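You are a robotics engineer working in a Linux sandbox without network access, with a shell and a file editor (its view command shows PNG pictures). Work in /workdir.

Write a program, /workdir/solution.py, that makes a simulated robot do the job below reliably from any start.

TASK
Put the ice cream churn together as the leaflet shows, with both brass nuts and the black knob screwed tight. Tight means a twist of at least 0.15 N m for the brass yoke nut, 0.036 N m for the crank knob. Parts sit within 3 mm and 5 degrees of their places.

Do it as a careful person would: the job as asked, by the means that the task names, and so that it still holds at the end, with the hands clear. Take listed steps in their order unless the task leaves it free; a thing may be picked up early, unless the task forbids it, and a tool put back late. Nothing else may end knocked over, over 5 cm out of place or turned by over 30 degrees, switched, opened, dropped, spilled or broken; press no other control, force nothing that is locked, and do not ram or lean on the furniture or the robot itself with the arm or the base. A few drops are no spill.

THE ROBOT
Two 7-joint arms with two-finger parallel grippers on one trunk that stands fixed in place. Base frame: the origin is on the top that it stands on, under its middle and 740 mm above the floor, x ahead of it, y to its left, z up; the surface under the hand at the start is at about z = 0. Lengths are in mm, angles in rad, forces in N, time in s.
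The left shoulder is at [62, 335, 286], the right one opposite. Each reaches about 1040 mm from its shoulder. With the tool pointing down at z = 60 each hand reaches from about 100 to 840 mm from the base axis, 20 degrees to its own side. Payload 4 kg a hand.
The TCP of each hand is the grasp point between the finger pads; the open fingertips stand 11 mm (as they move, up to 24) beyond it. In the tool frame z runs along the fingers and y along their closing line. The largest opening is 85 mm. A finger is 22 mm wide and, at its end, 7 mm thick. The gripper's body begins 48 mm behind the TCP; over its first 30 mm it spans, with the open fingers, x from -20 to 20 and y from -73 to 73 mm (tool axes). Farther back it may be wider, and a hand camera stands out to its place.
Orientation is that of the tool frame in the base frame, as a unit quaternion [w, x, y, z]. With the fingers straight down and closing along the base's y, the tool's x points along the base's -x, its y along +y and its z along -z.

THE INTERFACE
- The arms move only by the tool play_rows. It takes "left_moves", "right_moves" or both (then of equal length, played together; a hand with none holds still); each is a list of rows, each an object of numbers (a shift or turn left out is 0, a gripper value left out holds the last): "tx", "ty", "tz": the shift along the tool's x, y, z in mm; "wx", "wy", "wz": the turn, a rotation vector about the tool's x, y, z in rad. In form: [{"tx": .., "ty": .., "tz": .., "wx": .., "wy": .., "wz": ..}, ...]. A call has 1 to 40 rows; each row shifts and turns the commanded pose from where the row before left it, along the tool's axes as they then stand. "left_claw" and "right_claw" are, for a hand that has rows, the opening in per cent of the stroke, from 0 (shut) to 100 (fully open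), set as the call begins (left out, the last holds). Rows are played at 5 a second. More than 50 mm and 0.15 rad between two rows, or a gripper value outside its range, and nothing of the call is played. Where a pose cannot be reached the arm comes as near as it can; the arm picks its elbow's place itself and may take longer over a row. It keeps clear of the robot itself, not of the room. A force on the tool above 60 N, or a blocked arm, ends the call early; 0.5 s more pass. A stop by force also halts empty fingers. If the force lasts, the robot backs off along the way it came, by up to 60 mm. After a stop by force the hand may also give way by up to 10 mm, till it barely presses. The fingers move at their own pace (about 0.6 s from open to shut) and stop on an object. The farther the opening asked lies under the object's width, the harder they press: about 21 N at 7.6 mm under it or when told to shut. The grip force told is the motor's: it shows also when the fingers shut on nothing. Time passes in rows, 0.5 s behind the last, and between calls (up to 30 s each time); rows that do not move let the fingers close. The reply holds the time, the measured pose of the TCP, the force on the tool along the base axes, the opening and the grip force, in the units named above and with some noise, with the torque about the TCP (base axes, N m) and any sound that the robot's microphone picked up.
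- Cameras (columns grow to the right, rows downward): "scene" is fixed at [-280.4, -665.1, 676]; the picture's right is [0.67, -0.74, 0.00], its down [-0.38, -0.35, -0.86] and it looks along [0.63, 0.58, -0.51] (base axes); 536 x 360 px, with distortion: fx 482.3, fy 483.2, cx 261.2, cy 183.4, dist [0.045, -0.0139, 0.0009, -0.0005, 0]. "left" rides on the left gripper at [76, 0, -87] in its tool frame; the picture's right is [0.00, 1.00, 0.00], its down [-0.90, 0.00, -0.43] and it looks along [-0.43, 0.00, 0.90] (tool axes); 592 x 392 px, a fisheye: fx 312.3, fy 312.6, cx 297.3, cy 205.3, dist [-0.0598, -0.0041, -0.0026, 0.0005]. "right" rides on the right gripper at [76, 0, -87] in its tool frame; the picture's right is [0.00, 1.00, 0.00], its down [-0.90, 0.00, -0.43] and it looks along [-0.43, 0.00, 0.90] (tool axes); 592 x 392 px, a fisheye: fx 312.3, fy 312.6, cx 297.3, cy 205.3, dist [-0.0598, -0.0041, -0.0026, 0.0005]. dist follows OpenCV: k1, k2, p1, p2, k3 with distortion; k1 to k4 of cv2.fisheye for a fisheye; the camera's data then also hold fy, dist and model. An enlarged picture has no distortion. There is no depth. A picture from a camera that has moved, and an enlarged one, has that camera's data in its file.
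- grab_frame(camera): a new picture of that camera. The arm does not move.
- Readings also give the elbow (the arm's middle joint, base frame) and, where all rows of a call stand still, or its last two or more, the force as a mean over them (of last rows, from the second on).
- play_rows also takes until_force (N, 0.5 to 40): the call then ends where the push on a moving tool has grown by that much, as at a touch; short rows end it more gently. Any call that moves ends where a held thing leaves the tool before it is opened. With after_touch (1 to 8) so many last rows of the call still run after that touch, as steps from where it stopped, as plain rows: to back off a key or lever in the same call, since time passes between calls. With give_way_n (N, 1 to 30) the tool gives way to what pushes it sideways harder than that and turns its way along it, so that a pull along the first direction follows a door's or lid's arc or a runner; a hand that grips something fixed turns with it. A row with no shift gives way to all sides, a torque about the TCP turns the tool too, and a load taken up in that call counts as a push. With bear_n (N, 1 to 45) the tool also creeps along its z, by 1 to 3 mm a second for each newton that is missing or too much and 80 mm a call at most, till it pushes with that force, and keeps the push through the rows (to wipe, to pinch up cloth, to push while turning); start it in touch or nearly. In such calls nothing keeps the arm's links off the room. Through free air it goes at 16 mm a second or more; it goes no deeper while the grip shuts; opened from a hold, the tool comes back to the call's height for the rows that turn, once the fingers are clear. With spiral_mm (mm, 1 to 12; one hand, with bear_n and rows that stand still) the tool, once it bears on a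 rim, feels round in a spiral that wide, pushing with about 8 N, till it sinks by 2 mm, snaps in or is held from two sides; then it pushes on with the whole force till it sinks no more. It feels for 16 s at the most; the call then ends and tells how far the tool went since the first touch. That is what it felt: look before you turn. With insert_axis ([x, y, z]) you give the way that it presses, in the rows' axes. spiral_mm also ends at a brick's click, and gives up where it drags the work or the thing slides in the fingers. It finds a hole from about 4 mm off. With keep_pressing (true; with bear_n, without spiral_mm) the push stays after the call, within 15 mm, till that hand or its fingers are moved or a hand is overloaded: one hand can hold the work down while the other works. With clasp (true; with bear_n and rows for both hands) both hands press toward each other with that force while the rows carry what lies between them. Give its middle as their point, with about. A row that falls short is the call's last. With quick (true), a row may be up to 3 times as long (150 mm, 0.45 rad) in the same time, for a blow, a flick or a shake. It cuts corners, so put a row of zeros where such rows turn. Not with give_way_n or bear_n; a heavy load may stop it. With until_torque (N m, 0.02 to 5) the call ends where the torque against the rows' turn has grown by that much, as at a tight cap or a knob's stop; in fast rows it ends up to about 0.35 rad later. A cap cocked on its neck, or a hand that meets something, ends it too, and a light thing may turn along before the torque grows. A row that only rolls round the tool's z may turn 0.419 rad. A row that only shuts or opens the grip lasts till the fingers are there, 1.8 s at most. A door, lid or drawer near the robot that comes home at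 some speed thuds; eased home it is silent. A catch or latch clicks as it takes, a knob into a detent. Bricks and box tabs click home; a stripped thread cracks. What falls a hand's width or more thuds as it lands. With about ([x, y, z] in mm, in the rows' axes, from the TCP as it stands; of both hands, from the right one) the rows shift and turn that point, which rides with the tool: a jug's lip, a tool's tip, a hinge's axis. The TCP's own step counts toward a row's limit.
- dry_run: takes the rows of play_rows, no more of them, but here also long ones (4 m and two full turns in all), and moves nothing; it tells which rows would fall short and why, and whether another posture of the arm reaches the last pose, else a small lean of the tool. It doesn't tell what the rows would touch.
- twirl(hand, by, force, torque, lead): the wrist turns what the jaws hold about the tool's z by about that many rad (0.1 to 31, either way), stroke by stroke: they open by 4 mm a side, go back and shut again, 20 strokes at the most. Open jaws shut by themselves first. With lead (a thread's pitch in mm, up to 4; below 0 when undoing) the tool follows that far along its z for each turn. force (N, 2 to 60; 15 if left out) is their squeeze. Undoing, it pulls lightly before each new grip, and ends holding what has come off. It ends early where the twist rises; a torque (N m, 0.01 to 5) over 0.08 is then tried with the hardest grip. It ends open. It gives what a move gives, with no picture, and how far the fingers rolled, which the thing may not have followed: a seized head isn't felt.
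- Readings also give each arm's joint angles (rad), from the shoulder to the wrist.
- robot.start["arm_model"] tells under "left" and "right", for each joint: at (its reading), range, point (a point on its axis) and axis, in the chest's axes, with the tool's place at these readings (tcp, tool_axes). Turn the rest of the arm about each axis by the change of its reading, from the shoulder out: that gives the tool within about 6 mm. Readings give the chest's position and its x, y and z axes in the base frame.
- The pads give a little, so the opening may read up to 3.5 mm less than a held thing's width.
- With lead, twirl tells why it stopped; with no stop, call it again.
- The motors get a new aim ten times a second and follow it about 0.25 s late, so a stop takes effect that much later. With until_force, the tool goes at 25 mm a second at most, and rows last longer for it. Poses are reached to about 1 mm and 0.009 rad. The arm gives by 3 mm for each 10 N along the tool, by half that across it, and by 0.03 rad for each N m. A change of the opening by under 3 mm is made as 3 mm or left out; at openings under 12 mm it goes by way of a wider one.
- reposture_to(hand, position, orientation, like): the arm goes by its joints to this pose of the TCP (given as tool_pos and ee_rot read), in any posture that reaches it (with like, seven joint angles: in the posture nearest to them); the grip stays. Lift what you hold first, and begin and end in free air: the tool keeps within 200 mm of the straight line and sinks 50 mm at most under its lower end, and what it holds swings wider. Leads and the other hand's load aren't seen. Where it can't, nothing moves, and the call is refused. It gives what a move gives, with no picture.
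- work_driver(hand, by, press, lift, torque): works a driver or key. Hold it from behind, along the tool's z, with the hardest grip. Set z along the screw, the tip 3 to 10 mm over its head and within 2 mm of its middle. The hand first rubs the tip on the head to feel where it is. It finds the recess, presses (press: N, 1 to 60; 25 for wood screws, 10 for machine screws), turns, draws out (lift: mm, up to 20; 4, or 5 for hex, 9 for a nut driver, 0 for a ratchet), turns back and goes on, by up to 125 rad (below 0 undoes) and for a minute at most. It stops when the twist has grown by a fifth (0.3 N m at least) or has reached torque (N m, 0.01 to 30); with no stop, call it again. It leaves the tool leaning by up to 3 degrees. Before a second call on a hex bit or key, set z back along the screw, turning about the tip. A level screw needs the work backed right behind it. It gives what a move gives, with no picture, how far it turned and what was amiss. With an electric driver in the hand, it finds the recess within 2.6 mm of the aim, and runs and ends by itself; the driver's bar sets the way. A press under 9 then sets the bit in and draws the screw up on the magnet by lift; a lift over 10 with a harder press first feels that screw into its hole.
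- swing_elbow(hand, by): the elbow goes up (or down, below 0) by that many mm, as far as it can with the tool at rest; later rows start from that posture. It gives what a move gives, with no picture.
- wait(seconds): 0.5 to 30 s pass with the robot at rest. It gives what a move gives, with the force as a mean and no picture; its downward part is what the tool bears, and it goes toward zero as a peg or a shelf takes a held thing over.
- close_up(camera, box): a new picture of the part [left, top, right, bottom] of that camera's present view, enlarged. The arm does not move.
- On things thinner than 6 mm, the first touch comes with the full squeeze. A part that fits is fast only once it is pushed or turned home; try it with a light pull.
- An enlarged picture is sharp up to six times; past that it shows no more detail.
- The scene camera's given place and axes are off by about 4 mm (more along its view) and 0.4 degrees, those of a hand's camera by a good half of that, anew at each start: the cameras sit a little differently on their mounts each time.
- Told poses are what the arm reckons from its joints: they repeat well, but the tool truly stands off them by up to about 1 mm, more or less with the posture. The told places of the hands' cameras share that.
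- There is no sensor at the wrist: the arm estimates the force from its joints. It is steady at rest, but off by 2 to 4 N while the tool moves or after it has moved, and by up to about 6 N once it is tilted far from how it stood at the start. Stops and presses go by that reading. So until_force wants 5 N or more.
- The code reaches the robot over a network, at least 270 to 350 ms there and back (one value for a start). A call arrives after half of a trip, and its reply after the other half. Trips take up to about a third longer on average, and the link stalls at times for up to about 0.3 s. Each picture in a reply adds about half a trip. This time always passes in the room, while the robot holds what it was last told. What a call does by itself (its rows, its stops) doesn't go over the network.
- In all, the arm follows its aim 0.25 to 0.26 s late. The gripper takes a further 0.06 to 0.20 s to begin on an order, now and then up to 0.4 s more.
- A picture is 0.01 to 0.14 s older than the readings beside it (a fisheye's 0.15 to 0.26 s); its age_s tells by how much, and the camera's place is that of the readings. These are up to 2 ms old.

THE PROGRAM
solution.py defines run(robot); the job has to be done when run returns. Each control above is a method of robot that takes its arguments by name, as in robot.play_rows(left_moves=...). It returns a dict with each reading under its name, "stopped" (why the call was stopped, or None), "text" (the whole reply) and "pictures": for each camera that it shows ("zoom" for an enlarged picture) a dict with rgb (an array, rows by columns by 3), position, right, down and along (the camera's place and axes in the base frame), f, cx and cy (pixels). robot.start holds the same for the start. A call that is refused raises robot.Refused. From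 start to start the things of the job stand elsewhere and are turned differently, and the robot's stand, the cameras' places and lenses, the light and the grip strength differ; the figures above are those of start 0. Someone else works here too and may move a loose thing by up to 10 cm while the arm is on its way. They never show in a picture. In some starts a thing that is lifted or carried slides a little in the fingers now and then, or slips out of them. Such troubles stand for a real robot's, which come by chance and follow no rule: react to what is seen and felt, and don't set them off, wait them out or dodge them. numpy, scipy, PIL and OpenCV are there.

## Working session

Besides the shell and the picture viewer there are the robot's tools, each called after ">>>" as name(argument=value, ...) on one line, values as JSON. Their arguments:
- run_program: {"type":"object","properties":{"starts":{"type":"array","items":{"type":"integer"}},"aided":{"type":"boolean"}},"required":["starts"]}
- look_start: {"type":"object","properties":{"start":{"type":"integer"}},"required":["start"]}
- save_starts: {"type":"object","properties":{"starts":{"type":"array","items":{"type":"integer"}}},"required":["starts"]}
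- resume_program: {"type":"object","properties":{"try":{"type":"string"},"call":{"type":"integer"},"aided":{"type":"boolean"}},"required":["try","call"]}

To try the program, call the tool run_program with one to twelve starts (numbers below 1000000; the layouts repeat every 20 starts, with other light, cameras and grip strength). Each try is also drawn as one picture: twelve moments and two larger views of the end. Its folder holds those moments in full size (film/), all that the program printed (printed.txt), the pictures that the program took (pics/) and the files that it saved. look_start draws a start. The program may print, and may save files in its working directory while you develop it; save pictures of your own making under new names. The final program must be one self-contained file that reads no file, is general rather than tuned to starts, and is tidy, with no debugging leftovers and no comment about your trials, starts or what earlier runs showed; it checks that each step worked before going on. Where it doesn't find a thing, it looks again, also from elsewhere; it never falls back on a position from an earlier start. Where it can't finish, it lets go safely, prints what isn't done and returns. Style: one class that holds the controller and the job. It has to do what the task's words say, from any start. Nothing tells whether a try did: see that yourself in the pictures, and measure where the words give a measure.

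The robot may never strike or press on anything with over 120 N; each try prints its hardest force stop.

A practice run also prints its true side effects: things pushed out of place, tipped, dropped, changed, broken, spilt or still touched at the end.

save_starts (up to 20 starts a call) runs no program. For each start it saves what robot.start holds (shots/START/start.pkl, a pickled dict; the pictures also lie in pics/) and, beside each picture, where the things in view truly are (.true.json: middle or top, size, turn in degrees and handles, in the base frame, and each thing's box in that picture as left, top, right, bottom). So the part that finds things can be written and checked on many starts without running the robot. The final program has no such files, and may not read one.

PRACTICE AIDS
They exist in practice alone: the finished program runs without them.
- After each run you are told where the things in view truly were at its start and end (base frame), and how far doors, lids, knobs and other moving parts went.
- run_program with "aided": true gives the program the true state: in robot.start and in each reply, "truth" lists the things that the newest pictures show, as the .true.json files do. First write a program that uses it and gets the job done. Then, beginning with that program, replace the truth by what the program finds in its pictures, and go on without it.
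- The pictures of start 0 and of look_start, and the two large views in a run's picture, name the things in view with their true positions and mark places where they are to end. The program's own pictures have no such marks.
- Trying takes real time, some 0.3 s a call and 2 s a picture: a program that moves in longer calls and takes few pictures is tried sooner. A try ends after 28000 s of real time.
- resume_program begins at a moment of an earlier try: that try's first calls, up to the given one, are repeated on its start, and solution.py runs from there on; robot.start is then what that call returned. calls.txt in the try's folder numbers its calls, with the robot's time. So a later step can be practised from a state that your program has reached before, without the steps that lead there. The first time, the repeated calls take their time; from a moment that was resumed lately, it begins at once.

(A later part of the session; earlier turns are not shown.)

>>> run_program(starts=[204,205,206,212,213,216])

```text
start 204: the program ran to its end; ended at 2205 s after 1002 calls; force stops 0; side effects: none; picture: runs/055_start204/film.png
truly, at the start (base frame, mm): ice cream pail middle [258.0, 95.0, 72.0], turned 167.0 degrees; cream can middle [386.0, 436.0, 63.0], turned -73.0 degrees; ice cream dasher middle [335.0, 260.0, 92.0], turned 38.0 degrees; can cover middle [245.0, 410.0, 21.0], turned 113.0 degrees; churn yoke middle [329.0, -223.0, 27.0], turned -176.0 degrees; ice cream crank middle [389.0, -56.0, 30.0], turned 0.0 degrees; brass yoke nut middle [224.0, 261.0, 18.0], turned -107.0 degrees; brass yoke nut middle [218.0, -84.0, 18.0], turned -35.0 degrees; crank knob middle [310.0, -53.0, 24.0], turned 107.0 degrees; churn leaflet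 middle [567.0, 183.0, 133.0], turned -90.0 degrees; left churn board middle [305.0, 345.0, 5.0], turned -90.0 degrees; small yellow t-shirt middle [433.0, 580.0, 38.0], its own corners (two of the hem, then the upper outer ends) [[433.0, 568.0, 27.0], [447.0, 586.0, 5.0], [374.0, 602.0, 5.0], [515.0, 620.0, 7.0]], the middle of its top edge [440.0, 641.0, 5.0], 18% lying open; right churn board middle [305.0, -125.0, 5.0], turned -90.0 degrees; ironing basket middle [430.0, 587.0, 23.0], turned 0.0 degrees
truly, at the end (base frame, mm): ice cream pail middle [258.0, 95.0, 72.0], turned 167.0 degrees; cream can middle [258.0, 95.0, 68.0], turned -72.0 degrees; ice cream dasher middle [258.0, 95.0, 102.0], turned -111.0 degrees; can cover middle [258.0, 95.0, 128.0], turned 124.0 degrees; churn yoke middle [258.0, 96.0, 142.0], turned 167.0 degrees; ice cream crank middle [251.0, 69.0, 180.0], turned -104.0 degrees; brass yoke nut middle [172.0, 115.0, 138.0], turned -145.0 degrees; brass yoke nut middle [344.0, 74.0, 138.0], turned -106.0 degrees; crank knob middle [258.0, 95.0, 186.0], turned 77.0 degrees; small yellow t-shirt middle [433.0, 580.0, 38.0], its own corners (two of the hem, then the upper outer ends) [[433.0, 568.0, 27.0], [447.0, 586.0, 5.0], [374.0, 602.0, 5.0], [515.0, 620.0, 7.0]], the middle of its top edge [440.0, 641.0, 5.0], 18% lying open; ironing basket middle [430.0, 587.0, 23.0], turned 0.0 degrees
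Done: find the parts.
Done: mount the can.
Done: mount the dasher.
Done: mount the cover.
Done: mount the yoke.
Done: tighten the first nut.
Done: tighten the second nut.
Done: tighten the first nut.
Done: mount the crank.
Done: tighten the knob.
Done: set the crank across the yoke.
The churn is put together.

start 205: the program ran to its end; ended at 2386 s after 1067 calls; force stops 0; side effects: none; picture: runs/055_start205/film.png
truly, at the start (base frame, mm): ice cream pail middle [305.0, 63.0, 72.0], turned 91.0 degrees; cream can middle [460.0, 370.0, 63.0], turned -22.0 degrees; ice cream dasher middle [468.0, 261.0, 92.0], turned 97.0 degrees; can cover middle [300.0, 319.0, 21.0], turned -169.0 degrees; churn yoke middle [357.0, -235.0, 27.0], turned 0.0 degrees; ice cream crank middle [458.0, -157.0, 30.0], turned 88.0 degrees; brass yoke nut middle [294.0, 254.0, 18.0], turned -10.0 degrees; brass yoke nut middle [365.0, -78.0, 18.0], turned 53.0 degrees; crank knob middle [267.0, -86.0, 24.0], turned 55.0 degrees; left churn board middle [368.0, 291.0, 5.0], turned -93.0 degrees; right churn board middle [355.0, -175.0, 5.0], turned -90.0 degrees; churn leaflet middle [615.0, 60.0, 133.0], turned -90.0 degrees; small yellow t-shirt middle [483.0, 529.0, 38.0], its own corners (two of the hem, then the upper outer ends) [[483.0, 518.0, 27.0], [497.0, 536.0, 5.0], [424.0, 552.0, 5.0], [565.0, 570.0, 7.0]], the middle of its top edge [490.0, 591.0, 5.0], 18% lying open; ironing basket middle [480.0, 537.0, 23.0], turned 0.0 degrees
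truly, at the end (base frame, mm): ice cream pail middle [305.0, 61.0, 72.0], turned 91.0 degrees; cream can middle [305.0, 60.0, 68.0], turned -20.0 degrees; ice cream dasher middle [304.0, 61.0, 102.0], turned -7.0 degrees; can cover middle [305.0, 61.0, 128.0], turned 180.0 degrees; churn yoke middle [305.0, 61.0, 142.0], turned -89.0 degrees; ice cream crank middle [331.0, 61.0, 180.0], turned 0.0 degrees; brass yoke nut middle [304.0, 149.0, 138.0], turned -124.0 degrees; brass yoke nut middle [306.0, -27.0, 138.0], turned 8.0 degrees; crank knob middle [304.0, 61.0, 186.0], turned 91.0 degrees; small yellow t-shirt middle [483.0, 529.0, 38.0], its own corners (two of the hem, then the upper outer ends) [[483.0, 518.0, 27.0], [497.0, 536.0, 5.0], [424.0, 552.0, 5.0], [565.0, 570.0, 7.0]], the middle of its top edge [490.0, 591.0, 5.0], 18% lying open; ironing basket middle [480.0, 537.0, 23.0], turned 0.0 degrees
Done: find the parts.
Done: mount the can.
Done: mount the dasher.
Setback: the cover is no longer where it was.
Done: mount the cover.
Done: mount the yoke.
Done: tighten the first nut.
Done: tighten the second nut.
Done: tighten the first nut.
Done: mount the crank.
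Done: tighten the knob.
Done: set the crank across the yoke.
The churn is put together.

start 206: the program ran to its end; ended at 2473 s after 1143 calls; force stops 0; side effects: none; picture: runs/055_start206/film.png
truly, at the start (base frame, mm): ice cream pail middle [353.0, 65.0, 72.0], turned -177.0 degrees; cream can middle [546.0, 335.0, 28.0], turned -80.0 degrees; ice cream dasher middle [379.0, 373.0, 92.0], turned 33.0 degrees; can cover middle [261.0, 236.0, 21.0], turned -100.0 degrees; churn yoke middle [430.0, -247.0, 23.0], turned -24.0 degrees; ice cream crank middle [391.0, -136.0, 30.0], turned 0.0 degrees; brass yoke nut middle [337.0, 276.0, 18.0], turned 129.0 degrees; brass yoke nut middle [281.0, -153.0, 18.0], turned 168.0 degrees; crank knob middle [362.0, -21.0, 15.0], turned -165.0 degrees; small yellow t-shirt middle [483.0, 530.0, 38.0], its own corners (two of the hem, then the upper outer ends) [[483.0, 518.0, 27.0], [497.0, 536.0, 5.0], [424.0, 552.0, 5.0], [565.0, 570.0, 7.0]], the middle of its top edge [490.0, 591.0, 5.0], 18% lying open; right churn board middle [352.0, -166.0, 5.0], turned -90.0 degrees; churn leaflet middle [615.0, 60.0, 133.0], turned -90.0 degrees; ironing basket middle [480.0, 537.0, 23.0], turned 0.0 degrees; left churn board middle [355.0, 295.0, 5.0], turned -90.0 degrees
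truly, at the end (base frame, mm): ice cream pail middle [353.0, 65.0, 72.0], turned -177.0 degrees; cream can middle [352.0, 65.0, 68.0], turned -45.0 degrees; ice cream dasher middle [353.0, 65.0, 102.0], turned -91.0 degrees; can cover middle [353.0, 65.0, 128.0], turned -102.0 degrees; churn yoke middle [353.0, 65.0, 142.0], turned 3.0 degrees; ice cream crank middle [354.0, 38.0, 180.0], turned -87.0 degrees; brass yoke nut middle [441.0, 69.0, 138.0], turned 18.0 degrees; brass yoke nut middle [265.0, 61.0, 138.0], turned 51.0 degrees; crank knob middle [353.0, 65.0, 186.0], turned -117.0 degrees; small yellow t-shirt middle [483.0, 530.0, 38.0], its own corners (two of the hem, then the upper outer ends) [[483.0, 518.0, 27.0], [497.0, 536.0, 5.0], [424.0, 552.0, 5.0], [565.0, 570.0, 7.0]], the middle of its top edge [490.0, 591.0, 5.0], 18% lying open; ironing basket middle [480.0, 537.0, 23.0], turned 0.0 degrees
Done: find the parts.
Setback: the can is no longer where it was.
Done: mount the can.
Done: mount the dasher.
Done: mount the cover.
Done: mount the yoke.
Done: tighten the first nut.
Done: tighten the second nut.
Done: tighten the first nut.
Done: mount the crank.
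Done: tighten the knob.
Done: set the crank across the yoke.
The churn is put together.

start 212: the program ran to its end; ended at 2444 s after 1181 calls; force stops 0; side effects: none; picture: runs/055_start212/film.png
truly, at the start (base frame, mm): ice cream pail middle [193.0, 87.0, 72.0], turned -9.0 degrees; cream can middle [325.0, 314.0, 63.0], turned -136.0 degrees; ice cream dasher middle [358.0, 103.0, 19.0], turned 0.0 degrees; can cover middle [219.0, 346.0, 21.0], turned -87.0 degrees; churn yoke middle [260.0, -255.0, 27.0], turned -3.0 degrees; ice cream crank middle [348.0, -163.0, 30.0], turned 150.0 degrees; brass yoke nut middle [201.0, 254.0, 18.0], turned -177.0 degrees; brass yoke nut middle [205.0, -95.0, 18.0], turned 167.0 degrees; crank knob middle [232.0, -195.0, 24.0], turned -48.0 degrees; churn leaflet middle [515.0, 60.0, 133.0], turned -90.0 degrees; right churn board middle [261.0, -195.0, 5.0], turned -93.0 degrees; left churn board middle [266.0, 303.0, 5.0], turned -87.0 degrees; small yellow t-shirt middle [383.0, 529.0, 38.0], its own corners (two of the hem, then the upper outer ends) [[383.0, 518.0, 27.0], [397.0, 536.0, 5.0], [324.0, 552.0, 5.0], [465.0, 570.0, 7.0]], the middle of its top edge [390.0, 591.0, 5.0], 18% lying open; ironing basket middle [380.0, 537.0, 23.0], turned 0.0 degrees
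truly, at the end (base frame, mm): ice cream pail middle [193.0, 87.0, 72.0], turned -9.0 degrees; cream can middle [192.0, 87.0, 68.0], turned -118.0 degrees; ice cream dasher middle [193.0, 88.0, 102.0], turned -108.0 degrees; can cover middle [193.0, 88.0, 128.0], turned -83.0 degrees; churn yoke middle [193.0, 88.0, 142.0], turned -9.0 degrees; ice cream crank middle [198.0, 115.0, 180.0], turned 81.0 degrees; brass yoke nut middle [106.0, 101.0, 138.0], turned 159.0 degrees; brass yoke nut middle [280.0, 73.0, 138.0], turned 98.0 degrees; crank knob middle [193.0, 88.0, 186.0], turned -9.0 degrees; small yellow t-shirt middle [383.0, 529.0, 38.0], its own corners (two of the hem, then the upper outer ends) [[383.0, 518.0, 27.0], [397.0, 536.0, 5.0], [324.0, 552.0, 5.0], [465.0, 570.0, 7.0]], the middle of its top edge [390.0, 591.0, 5.0], 18% lying open; ironing basket middle [380.0, 537.0, 23.0], turned 0.0 degrees
Done: find the parts.
Done: mount the can.
Setback: the dasher slipped out of the fingers.
Done: mount the dasher.
Setback: the cover is no longer where it was.
Setback: the left arm stopped short: out of reach.
Done: mount the cover.
Done: mount the yoke.
Done: tighten the first nut.
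Done: tighten the second nut.
Done: tighten the first nut.
Done: mount the crank.
Done: tighten the knob.
Done: set the crank across the yoke.
The churn is put together.

start 213: the program ran to its end; ended at 2382 s after 1095 calls; force stops 0; side effects: none; picture: runs/055_start213/film.png
truly, at the start (base frame, mm): ice cream pail middle [273.0, 49.0, 72.0], turned 9.0 degrees; cream can middle [308.0, 294.0, 63.0], turned 36.0 degrees; ice cream dasher middle [376.0, 97.0, 25.0], turned -176.0 degrees; can cover middle [192.0, 362.0, 21.0], turned -169.0 degrees; churn yoke middle [315.0, -262.0, 23.0], turned -80.0 degrees; ice cream crank middle [340.0, -74.0, 30.0], turned -2.0 degrees; brass yoke nut middle [205.0, 288.0, 18.0], turned 86.0 degrees; brass yoke nut middle [244.0, -94.0, 18.0], turned 116.0 degrees; crank knob middle [188.0, -161.0, 24.0], turned 39.0 degrees; churn leaflet middle [522.0, 59.0, 133.0], turned -90.0 degrees; right churn board middle [262.0, -167.0, 5.0], turned -84.0 degrees; left churn board middle [262.0, 299.0, 5.0], turned -87.0 degrees; small yellow t-shirt middle [383.0, 530.0, 38.0], its own corners (two of the hem, then the upper outer ends) [[383.0, 518.0, 27.0], [397.0, 536.0, 5.0], [324.0, 552.0, 5.0], [465.0, 570.0, 7.0]], the middle of its top edge [390.0, 591.0, 5.0], 18% lying open
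truly, at the end (base frame, mm): ice cream pail middle [273.0, 49.0, 72.0], turned 9.0 degrees; cream can middle [274.0, 49.0, 68.0], turned 29.0 degrees; ice cream dasher middle [273.0, 48.0, 102.0], turned -89.0 degrees; can cover middle [273.0, 49.0, 128.0], turned -165.0 degrees; churn yoke middle [273.0, 48.0, 142.0], turned 9.0 degrees; ice cream crank middle [269.0, 75.0, 180.0], turned 98.0 degrees; brass yoke nut middle [360.0, 62.0, 138.0], turned 94.0 degrees; brass yoke nut middle [186.0, 36.0, 138.0], turned 5.0 degrees; crank knob middle [273.0, 48.0, 186.0], turned -61.0 degrees; small yellow t-shirt middle [383.0, 530.0, 38.0], its own corners (two of the hem, then the upper outer ends) [[383.0, 518.0, 27.0], [397.0, 536.0, 5.0], [324.0, 552.0, 5.0], [465.0, 570.0, 7.0]], the middle of its top edge [390.0, 591.0, 5.0], 18% lying open; ironing basket middle [380.0, 537.0, 23.0], turned 0.0 degrees
Done: find the parts.
Done: mount the can.
Setback: the dasher is no longer where it was.
Done: mount the dasher.
Done: mount the cover.
Done: mount the yoke.
Done: tighten the first nut.
Done: tighten the second nut.
Done: tighten the first nut.
Done: mount the crank.
Done: tighten the knob.
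Done: set the crank across the yoke.
The churn is put together.

start 216: the program ran to its end; ended at 2402 s after 1084 calls; force stops 0; side effects: none; picture: runs/055_start216/film.png
truly, at the start (base frame, mm): ice cream pail middle [273.0, 63.0, 72.0], turned -95.0 degrees; cream can middle [407.0, 340.0, 63.0], turned -79.0 degrees; ice cream dasher middle [398.0, 244.0, 92.0], turned -64.0 degrees; can cover middle [265.0, 326.0, 21.0], turned -126.0 degrees; churn yoke middle [388.0, -275.0, 23.0], turned 102.0 degrees; ice cream crank middle [415.0, -33.0, 12.0], turned 170.0 degrees; brass yoke nut middle [250.0, 222.0, 18.0], turned 23.0 degrees; brass yoke nut middle [223.0, -90.0, 18.0], turned -50.0 degrees; crank knob middle [226.0, -190.0, 24.0], turned -137.0 degrees; churn leaflet middle [569.0, 45.0, 133.0], turned -91.0 degrees; right churn board middle [305.0, -175.0, 5.0], turned -90.0 degrees; left churn board middle [315.0, 303.0, 5.0], turned -82.0 degrees; small yellow t-shirt middle [433.0, 530.0, 38.0], its own corners (two of the hem, then the upper outer ends) [[433.0, 518.0, 27.0], [447.0, 536.0, 5.0], [374.0, 552.0, 5.0], [515.0, 570.0, 7.0]], the middle of its top edge [440.0, 591.0, 5.0], 18% lying open
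truly, at the end (base frame, mm): ice cream pail middle [273.0, 63.0, 72.0], turned -95.0 degrees; cream can middle [273.0, 63.0, 68.0], turned -84.0 degrees; ice cream dasher middle [273.0, 63.0, 102.0], turned 171.0 degrees; can cover middle [273.0, 63.0, 128.0], turned -136.0 degrees; churn yoke middle [273.0, 63.0, 142.0], turned 85.0 degrees; ice cream crank middle [301.0, 60.0, 180.0], turned -6.0 degrees; brass yoke nut middle [280.0, 150.0, 138.0], turned -140.0 degrees; brass yoke nut middle [265.0, -25.0, 138.0], turned -10.0 degrees; crank knob middle [273.0, 63.0, 186.0], turned -101.0 degrees; small yellow t-shirt middle [433.0, 530.0, 38.0], its own corners (two of the hem, then the upper outer ends) [[433.0, 518.0, 27.0], [447.0, 536.0, 5.0], [374.0, 552.0, 5.0], [515.0, 570.0, 7.0]], the middle of its top edge [440.0, 591.0, 5.0], 18% lying open; ironing basket middle [430.0, 537.0, 23.0], turned 0.0 degrees
Done: find the parts.
Done: mount the can.
Done: mount the dasher.
Done: mount the cover.
Done: mount the yoke.
Done: tighten the first nut.
Done: tighten the second nut.
Done: tighten the first nut.
Done: mount the crank.
Done: tighten the knob.
Done: set the crank across the yoke.
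The churn is put together.
```

```bash
cd /workdir; grep -n "twirl" runs/054_start199/calls.txt | tail -12; ls runs/054_start199/pics | grep png | tail -40 | tr '\n' ' '
```

```text
634:634 1120.0 s twirl
636:636 1133.8 s twirl
822:822 1507.7 s twirl
824:824 1521.4 s twirl
873:873 1617.8 s twirl
875:875 1631.8 s twirl
1052:1052 1982.9 s twirl
1053:1053 2044.0 s twirl
1054:1054 2104.9 s twirl
1055:1055 2147.1 s twirl
1089:1089 2220.8 s twirl
1090:1090 2232.7 s twirl
757_zoom.png 760_zoom.png 771_zoom.png 772_zoom.png 777_zoom.png 778_zoom.png 783_zoom.png 784_zoom.png 863_zoom.png 864_zoom.png 869_zoom.png 870_zoom.png 875_zoom.png 876_zoom.png 893_zoom.png 894_zoom.png 899_zoom.png 900_zoom.png 905_zoom.png 906_zoom.png 911_zoom.png 912_zoom.png 917_zoom.png 918_zoom.png 924_zoom.png 925_zoom.png 945_zoom.png 946_zoom.png 951_zoom.png 952_zoom.png 961_zoom.png 962_zoom.png 968_zoom.png 969_zoom.png 975_zoom.png 976_zoom.png 981_zoom.png 982_zoom.png 988_zoom.png 999_zoom.png 
```

View /workdir/runs/054_start199/film.png

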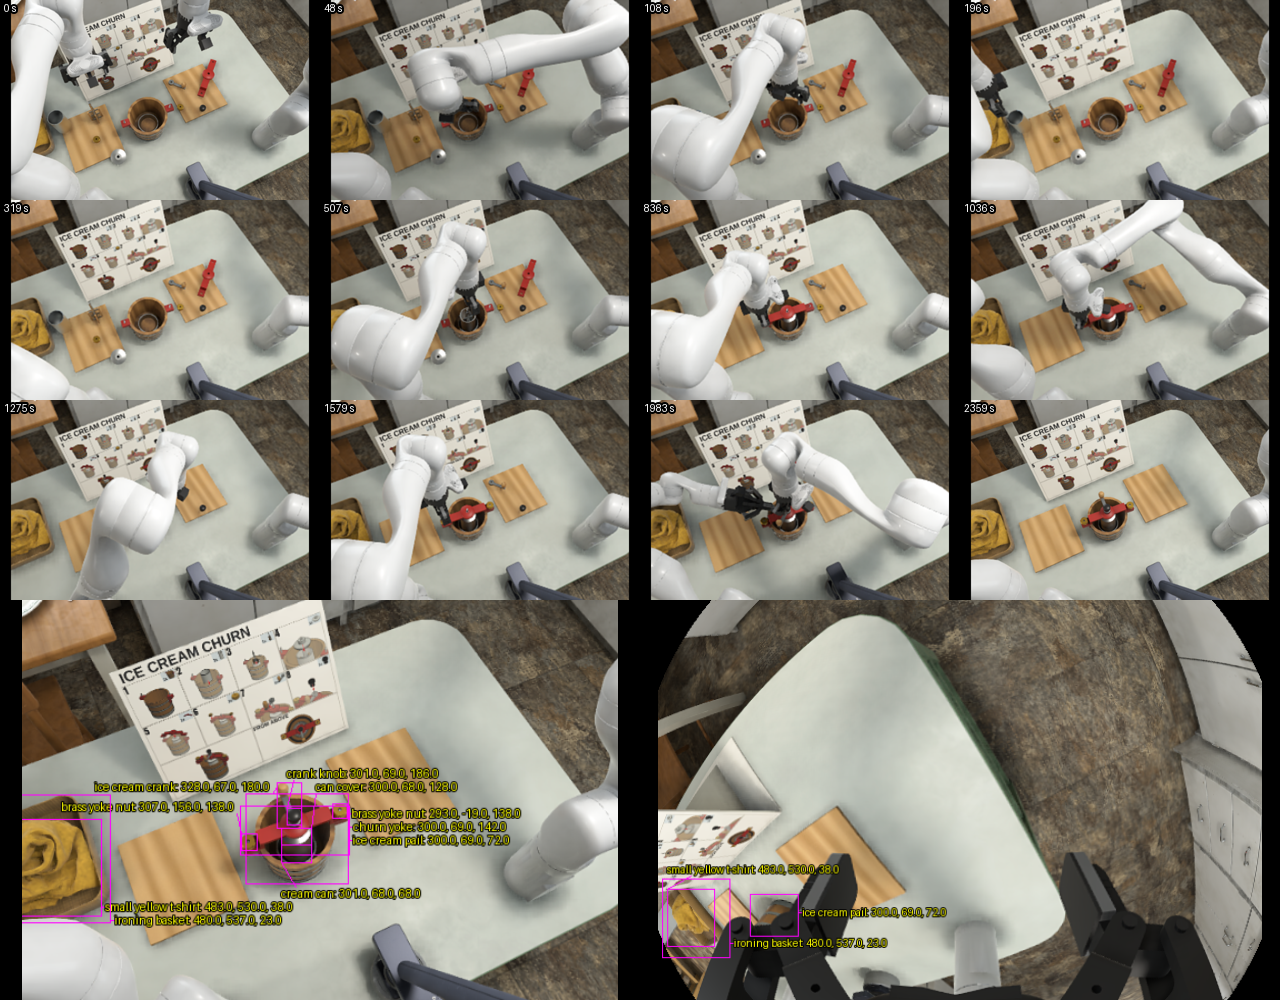

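```bash
cd /workdir; md5sum solution.py tmp/clean_v10.py runs/054_start199/solution.py runs/055_start216/solution.py; cat runs/05[45]_*/printed.txt | grep -v "^Done" | sort | uniq -c | sort -rn
```

```text
fdb42d4e621de389a809587b05e473ca  solution.py
fdb42d4e621de389a809587b05e473ca  tmp/clean_v10.py
fdb42d4e621de389a809587b05e473ca  runs/054_start199/solution.py
fdb42d4e621de389a809587b05e473ca  runs/055_start216/solution.py
     12 The churn is put together.
      2 Setback: the cover is no longer where it was.
      2 Setback: the can is no longer where it was.
      1 Setback: the turning was cut short: the grip shut on nothing.
      1 Setback: the second nut is no longer where it was.
      1 Setback: the left arm stopped short: out of reach.
      1 Setback: the knob is no longer where it was.
      1 Setback: the dasher slipped out of the fingers.
      1 Setback: the dasher is no longer where it was.
      1 Setback: the can slipped out of the fingers.
```

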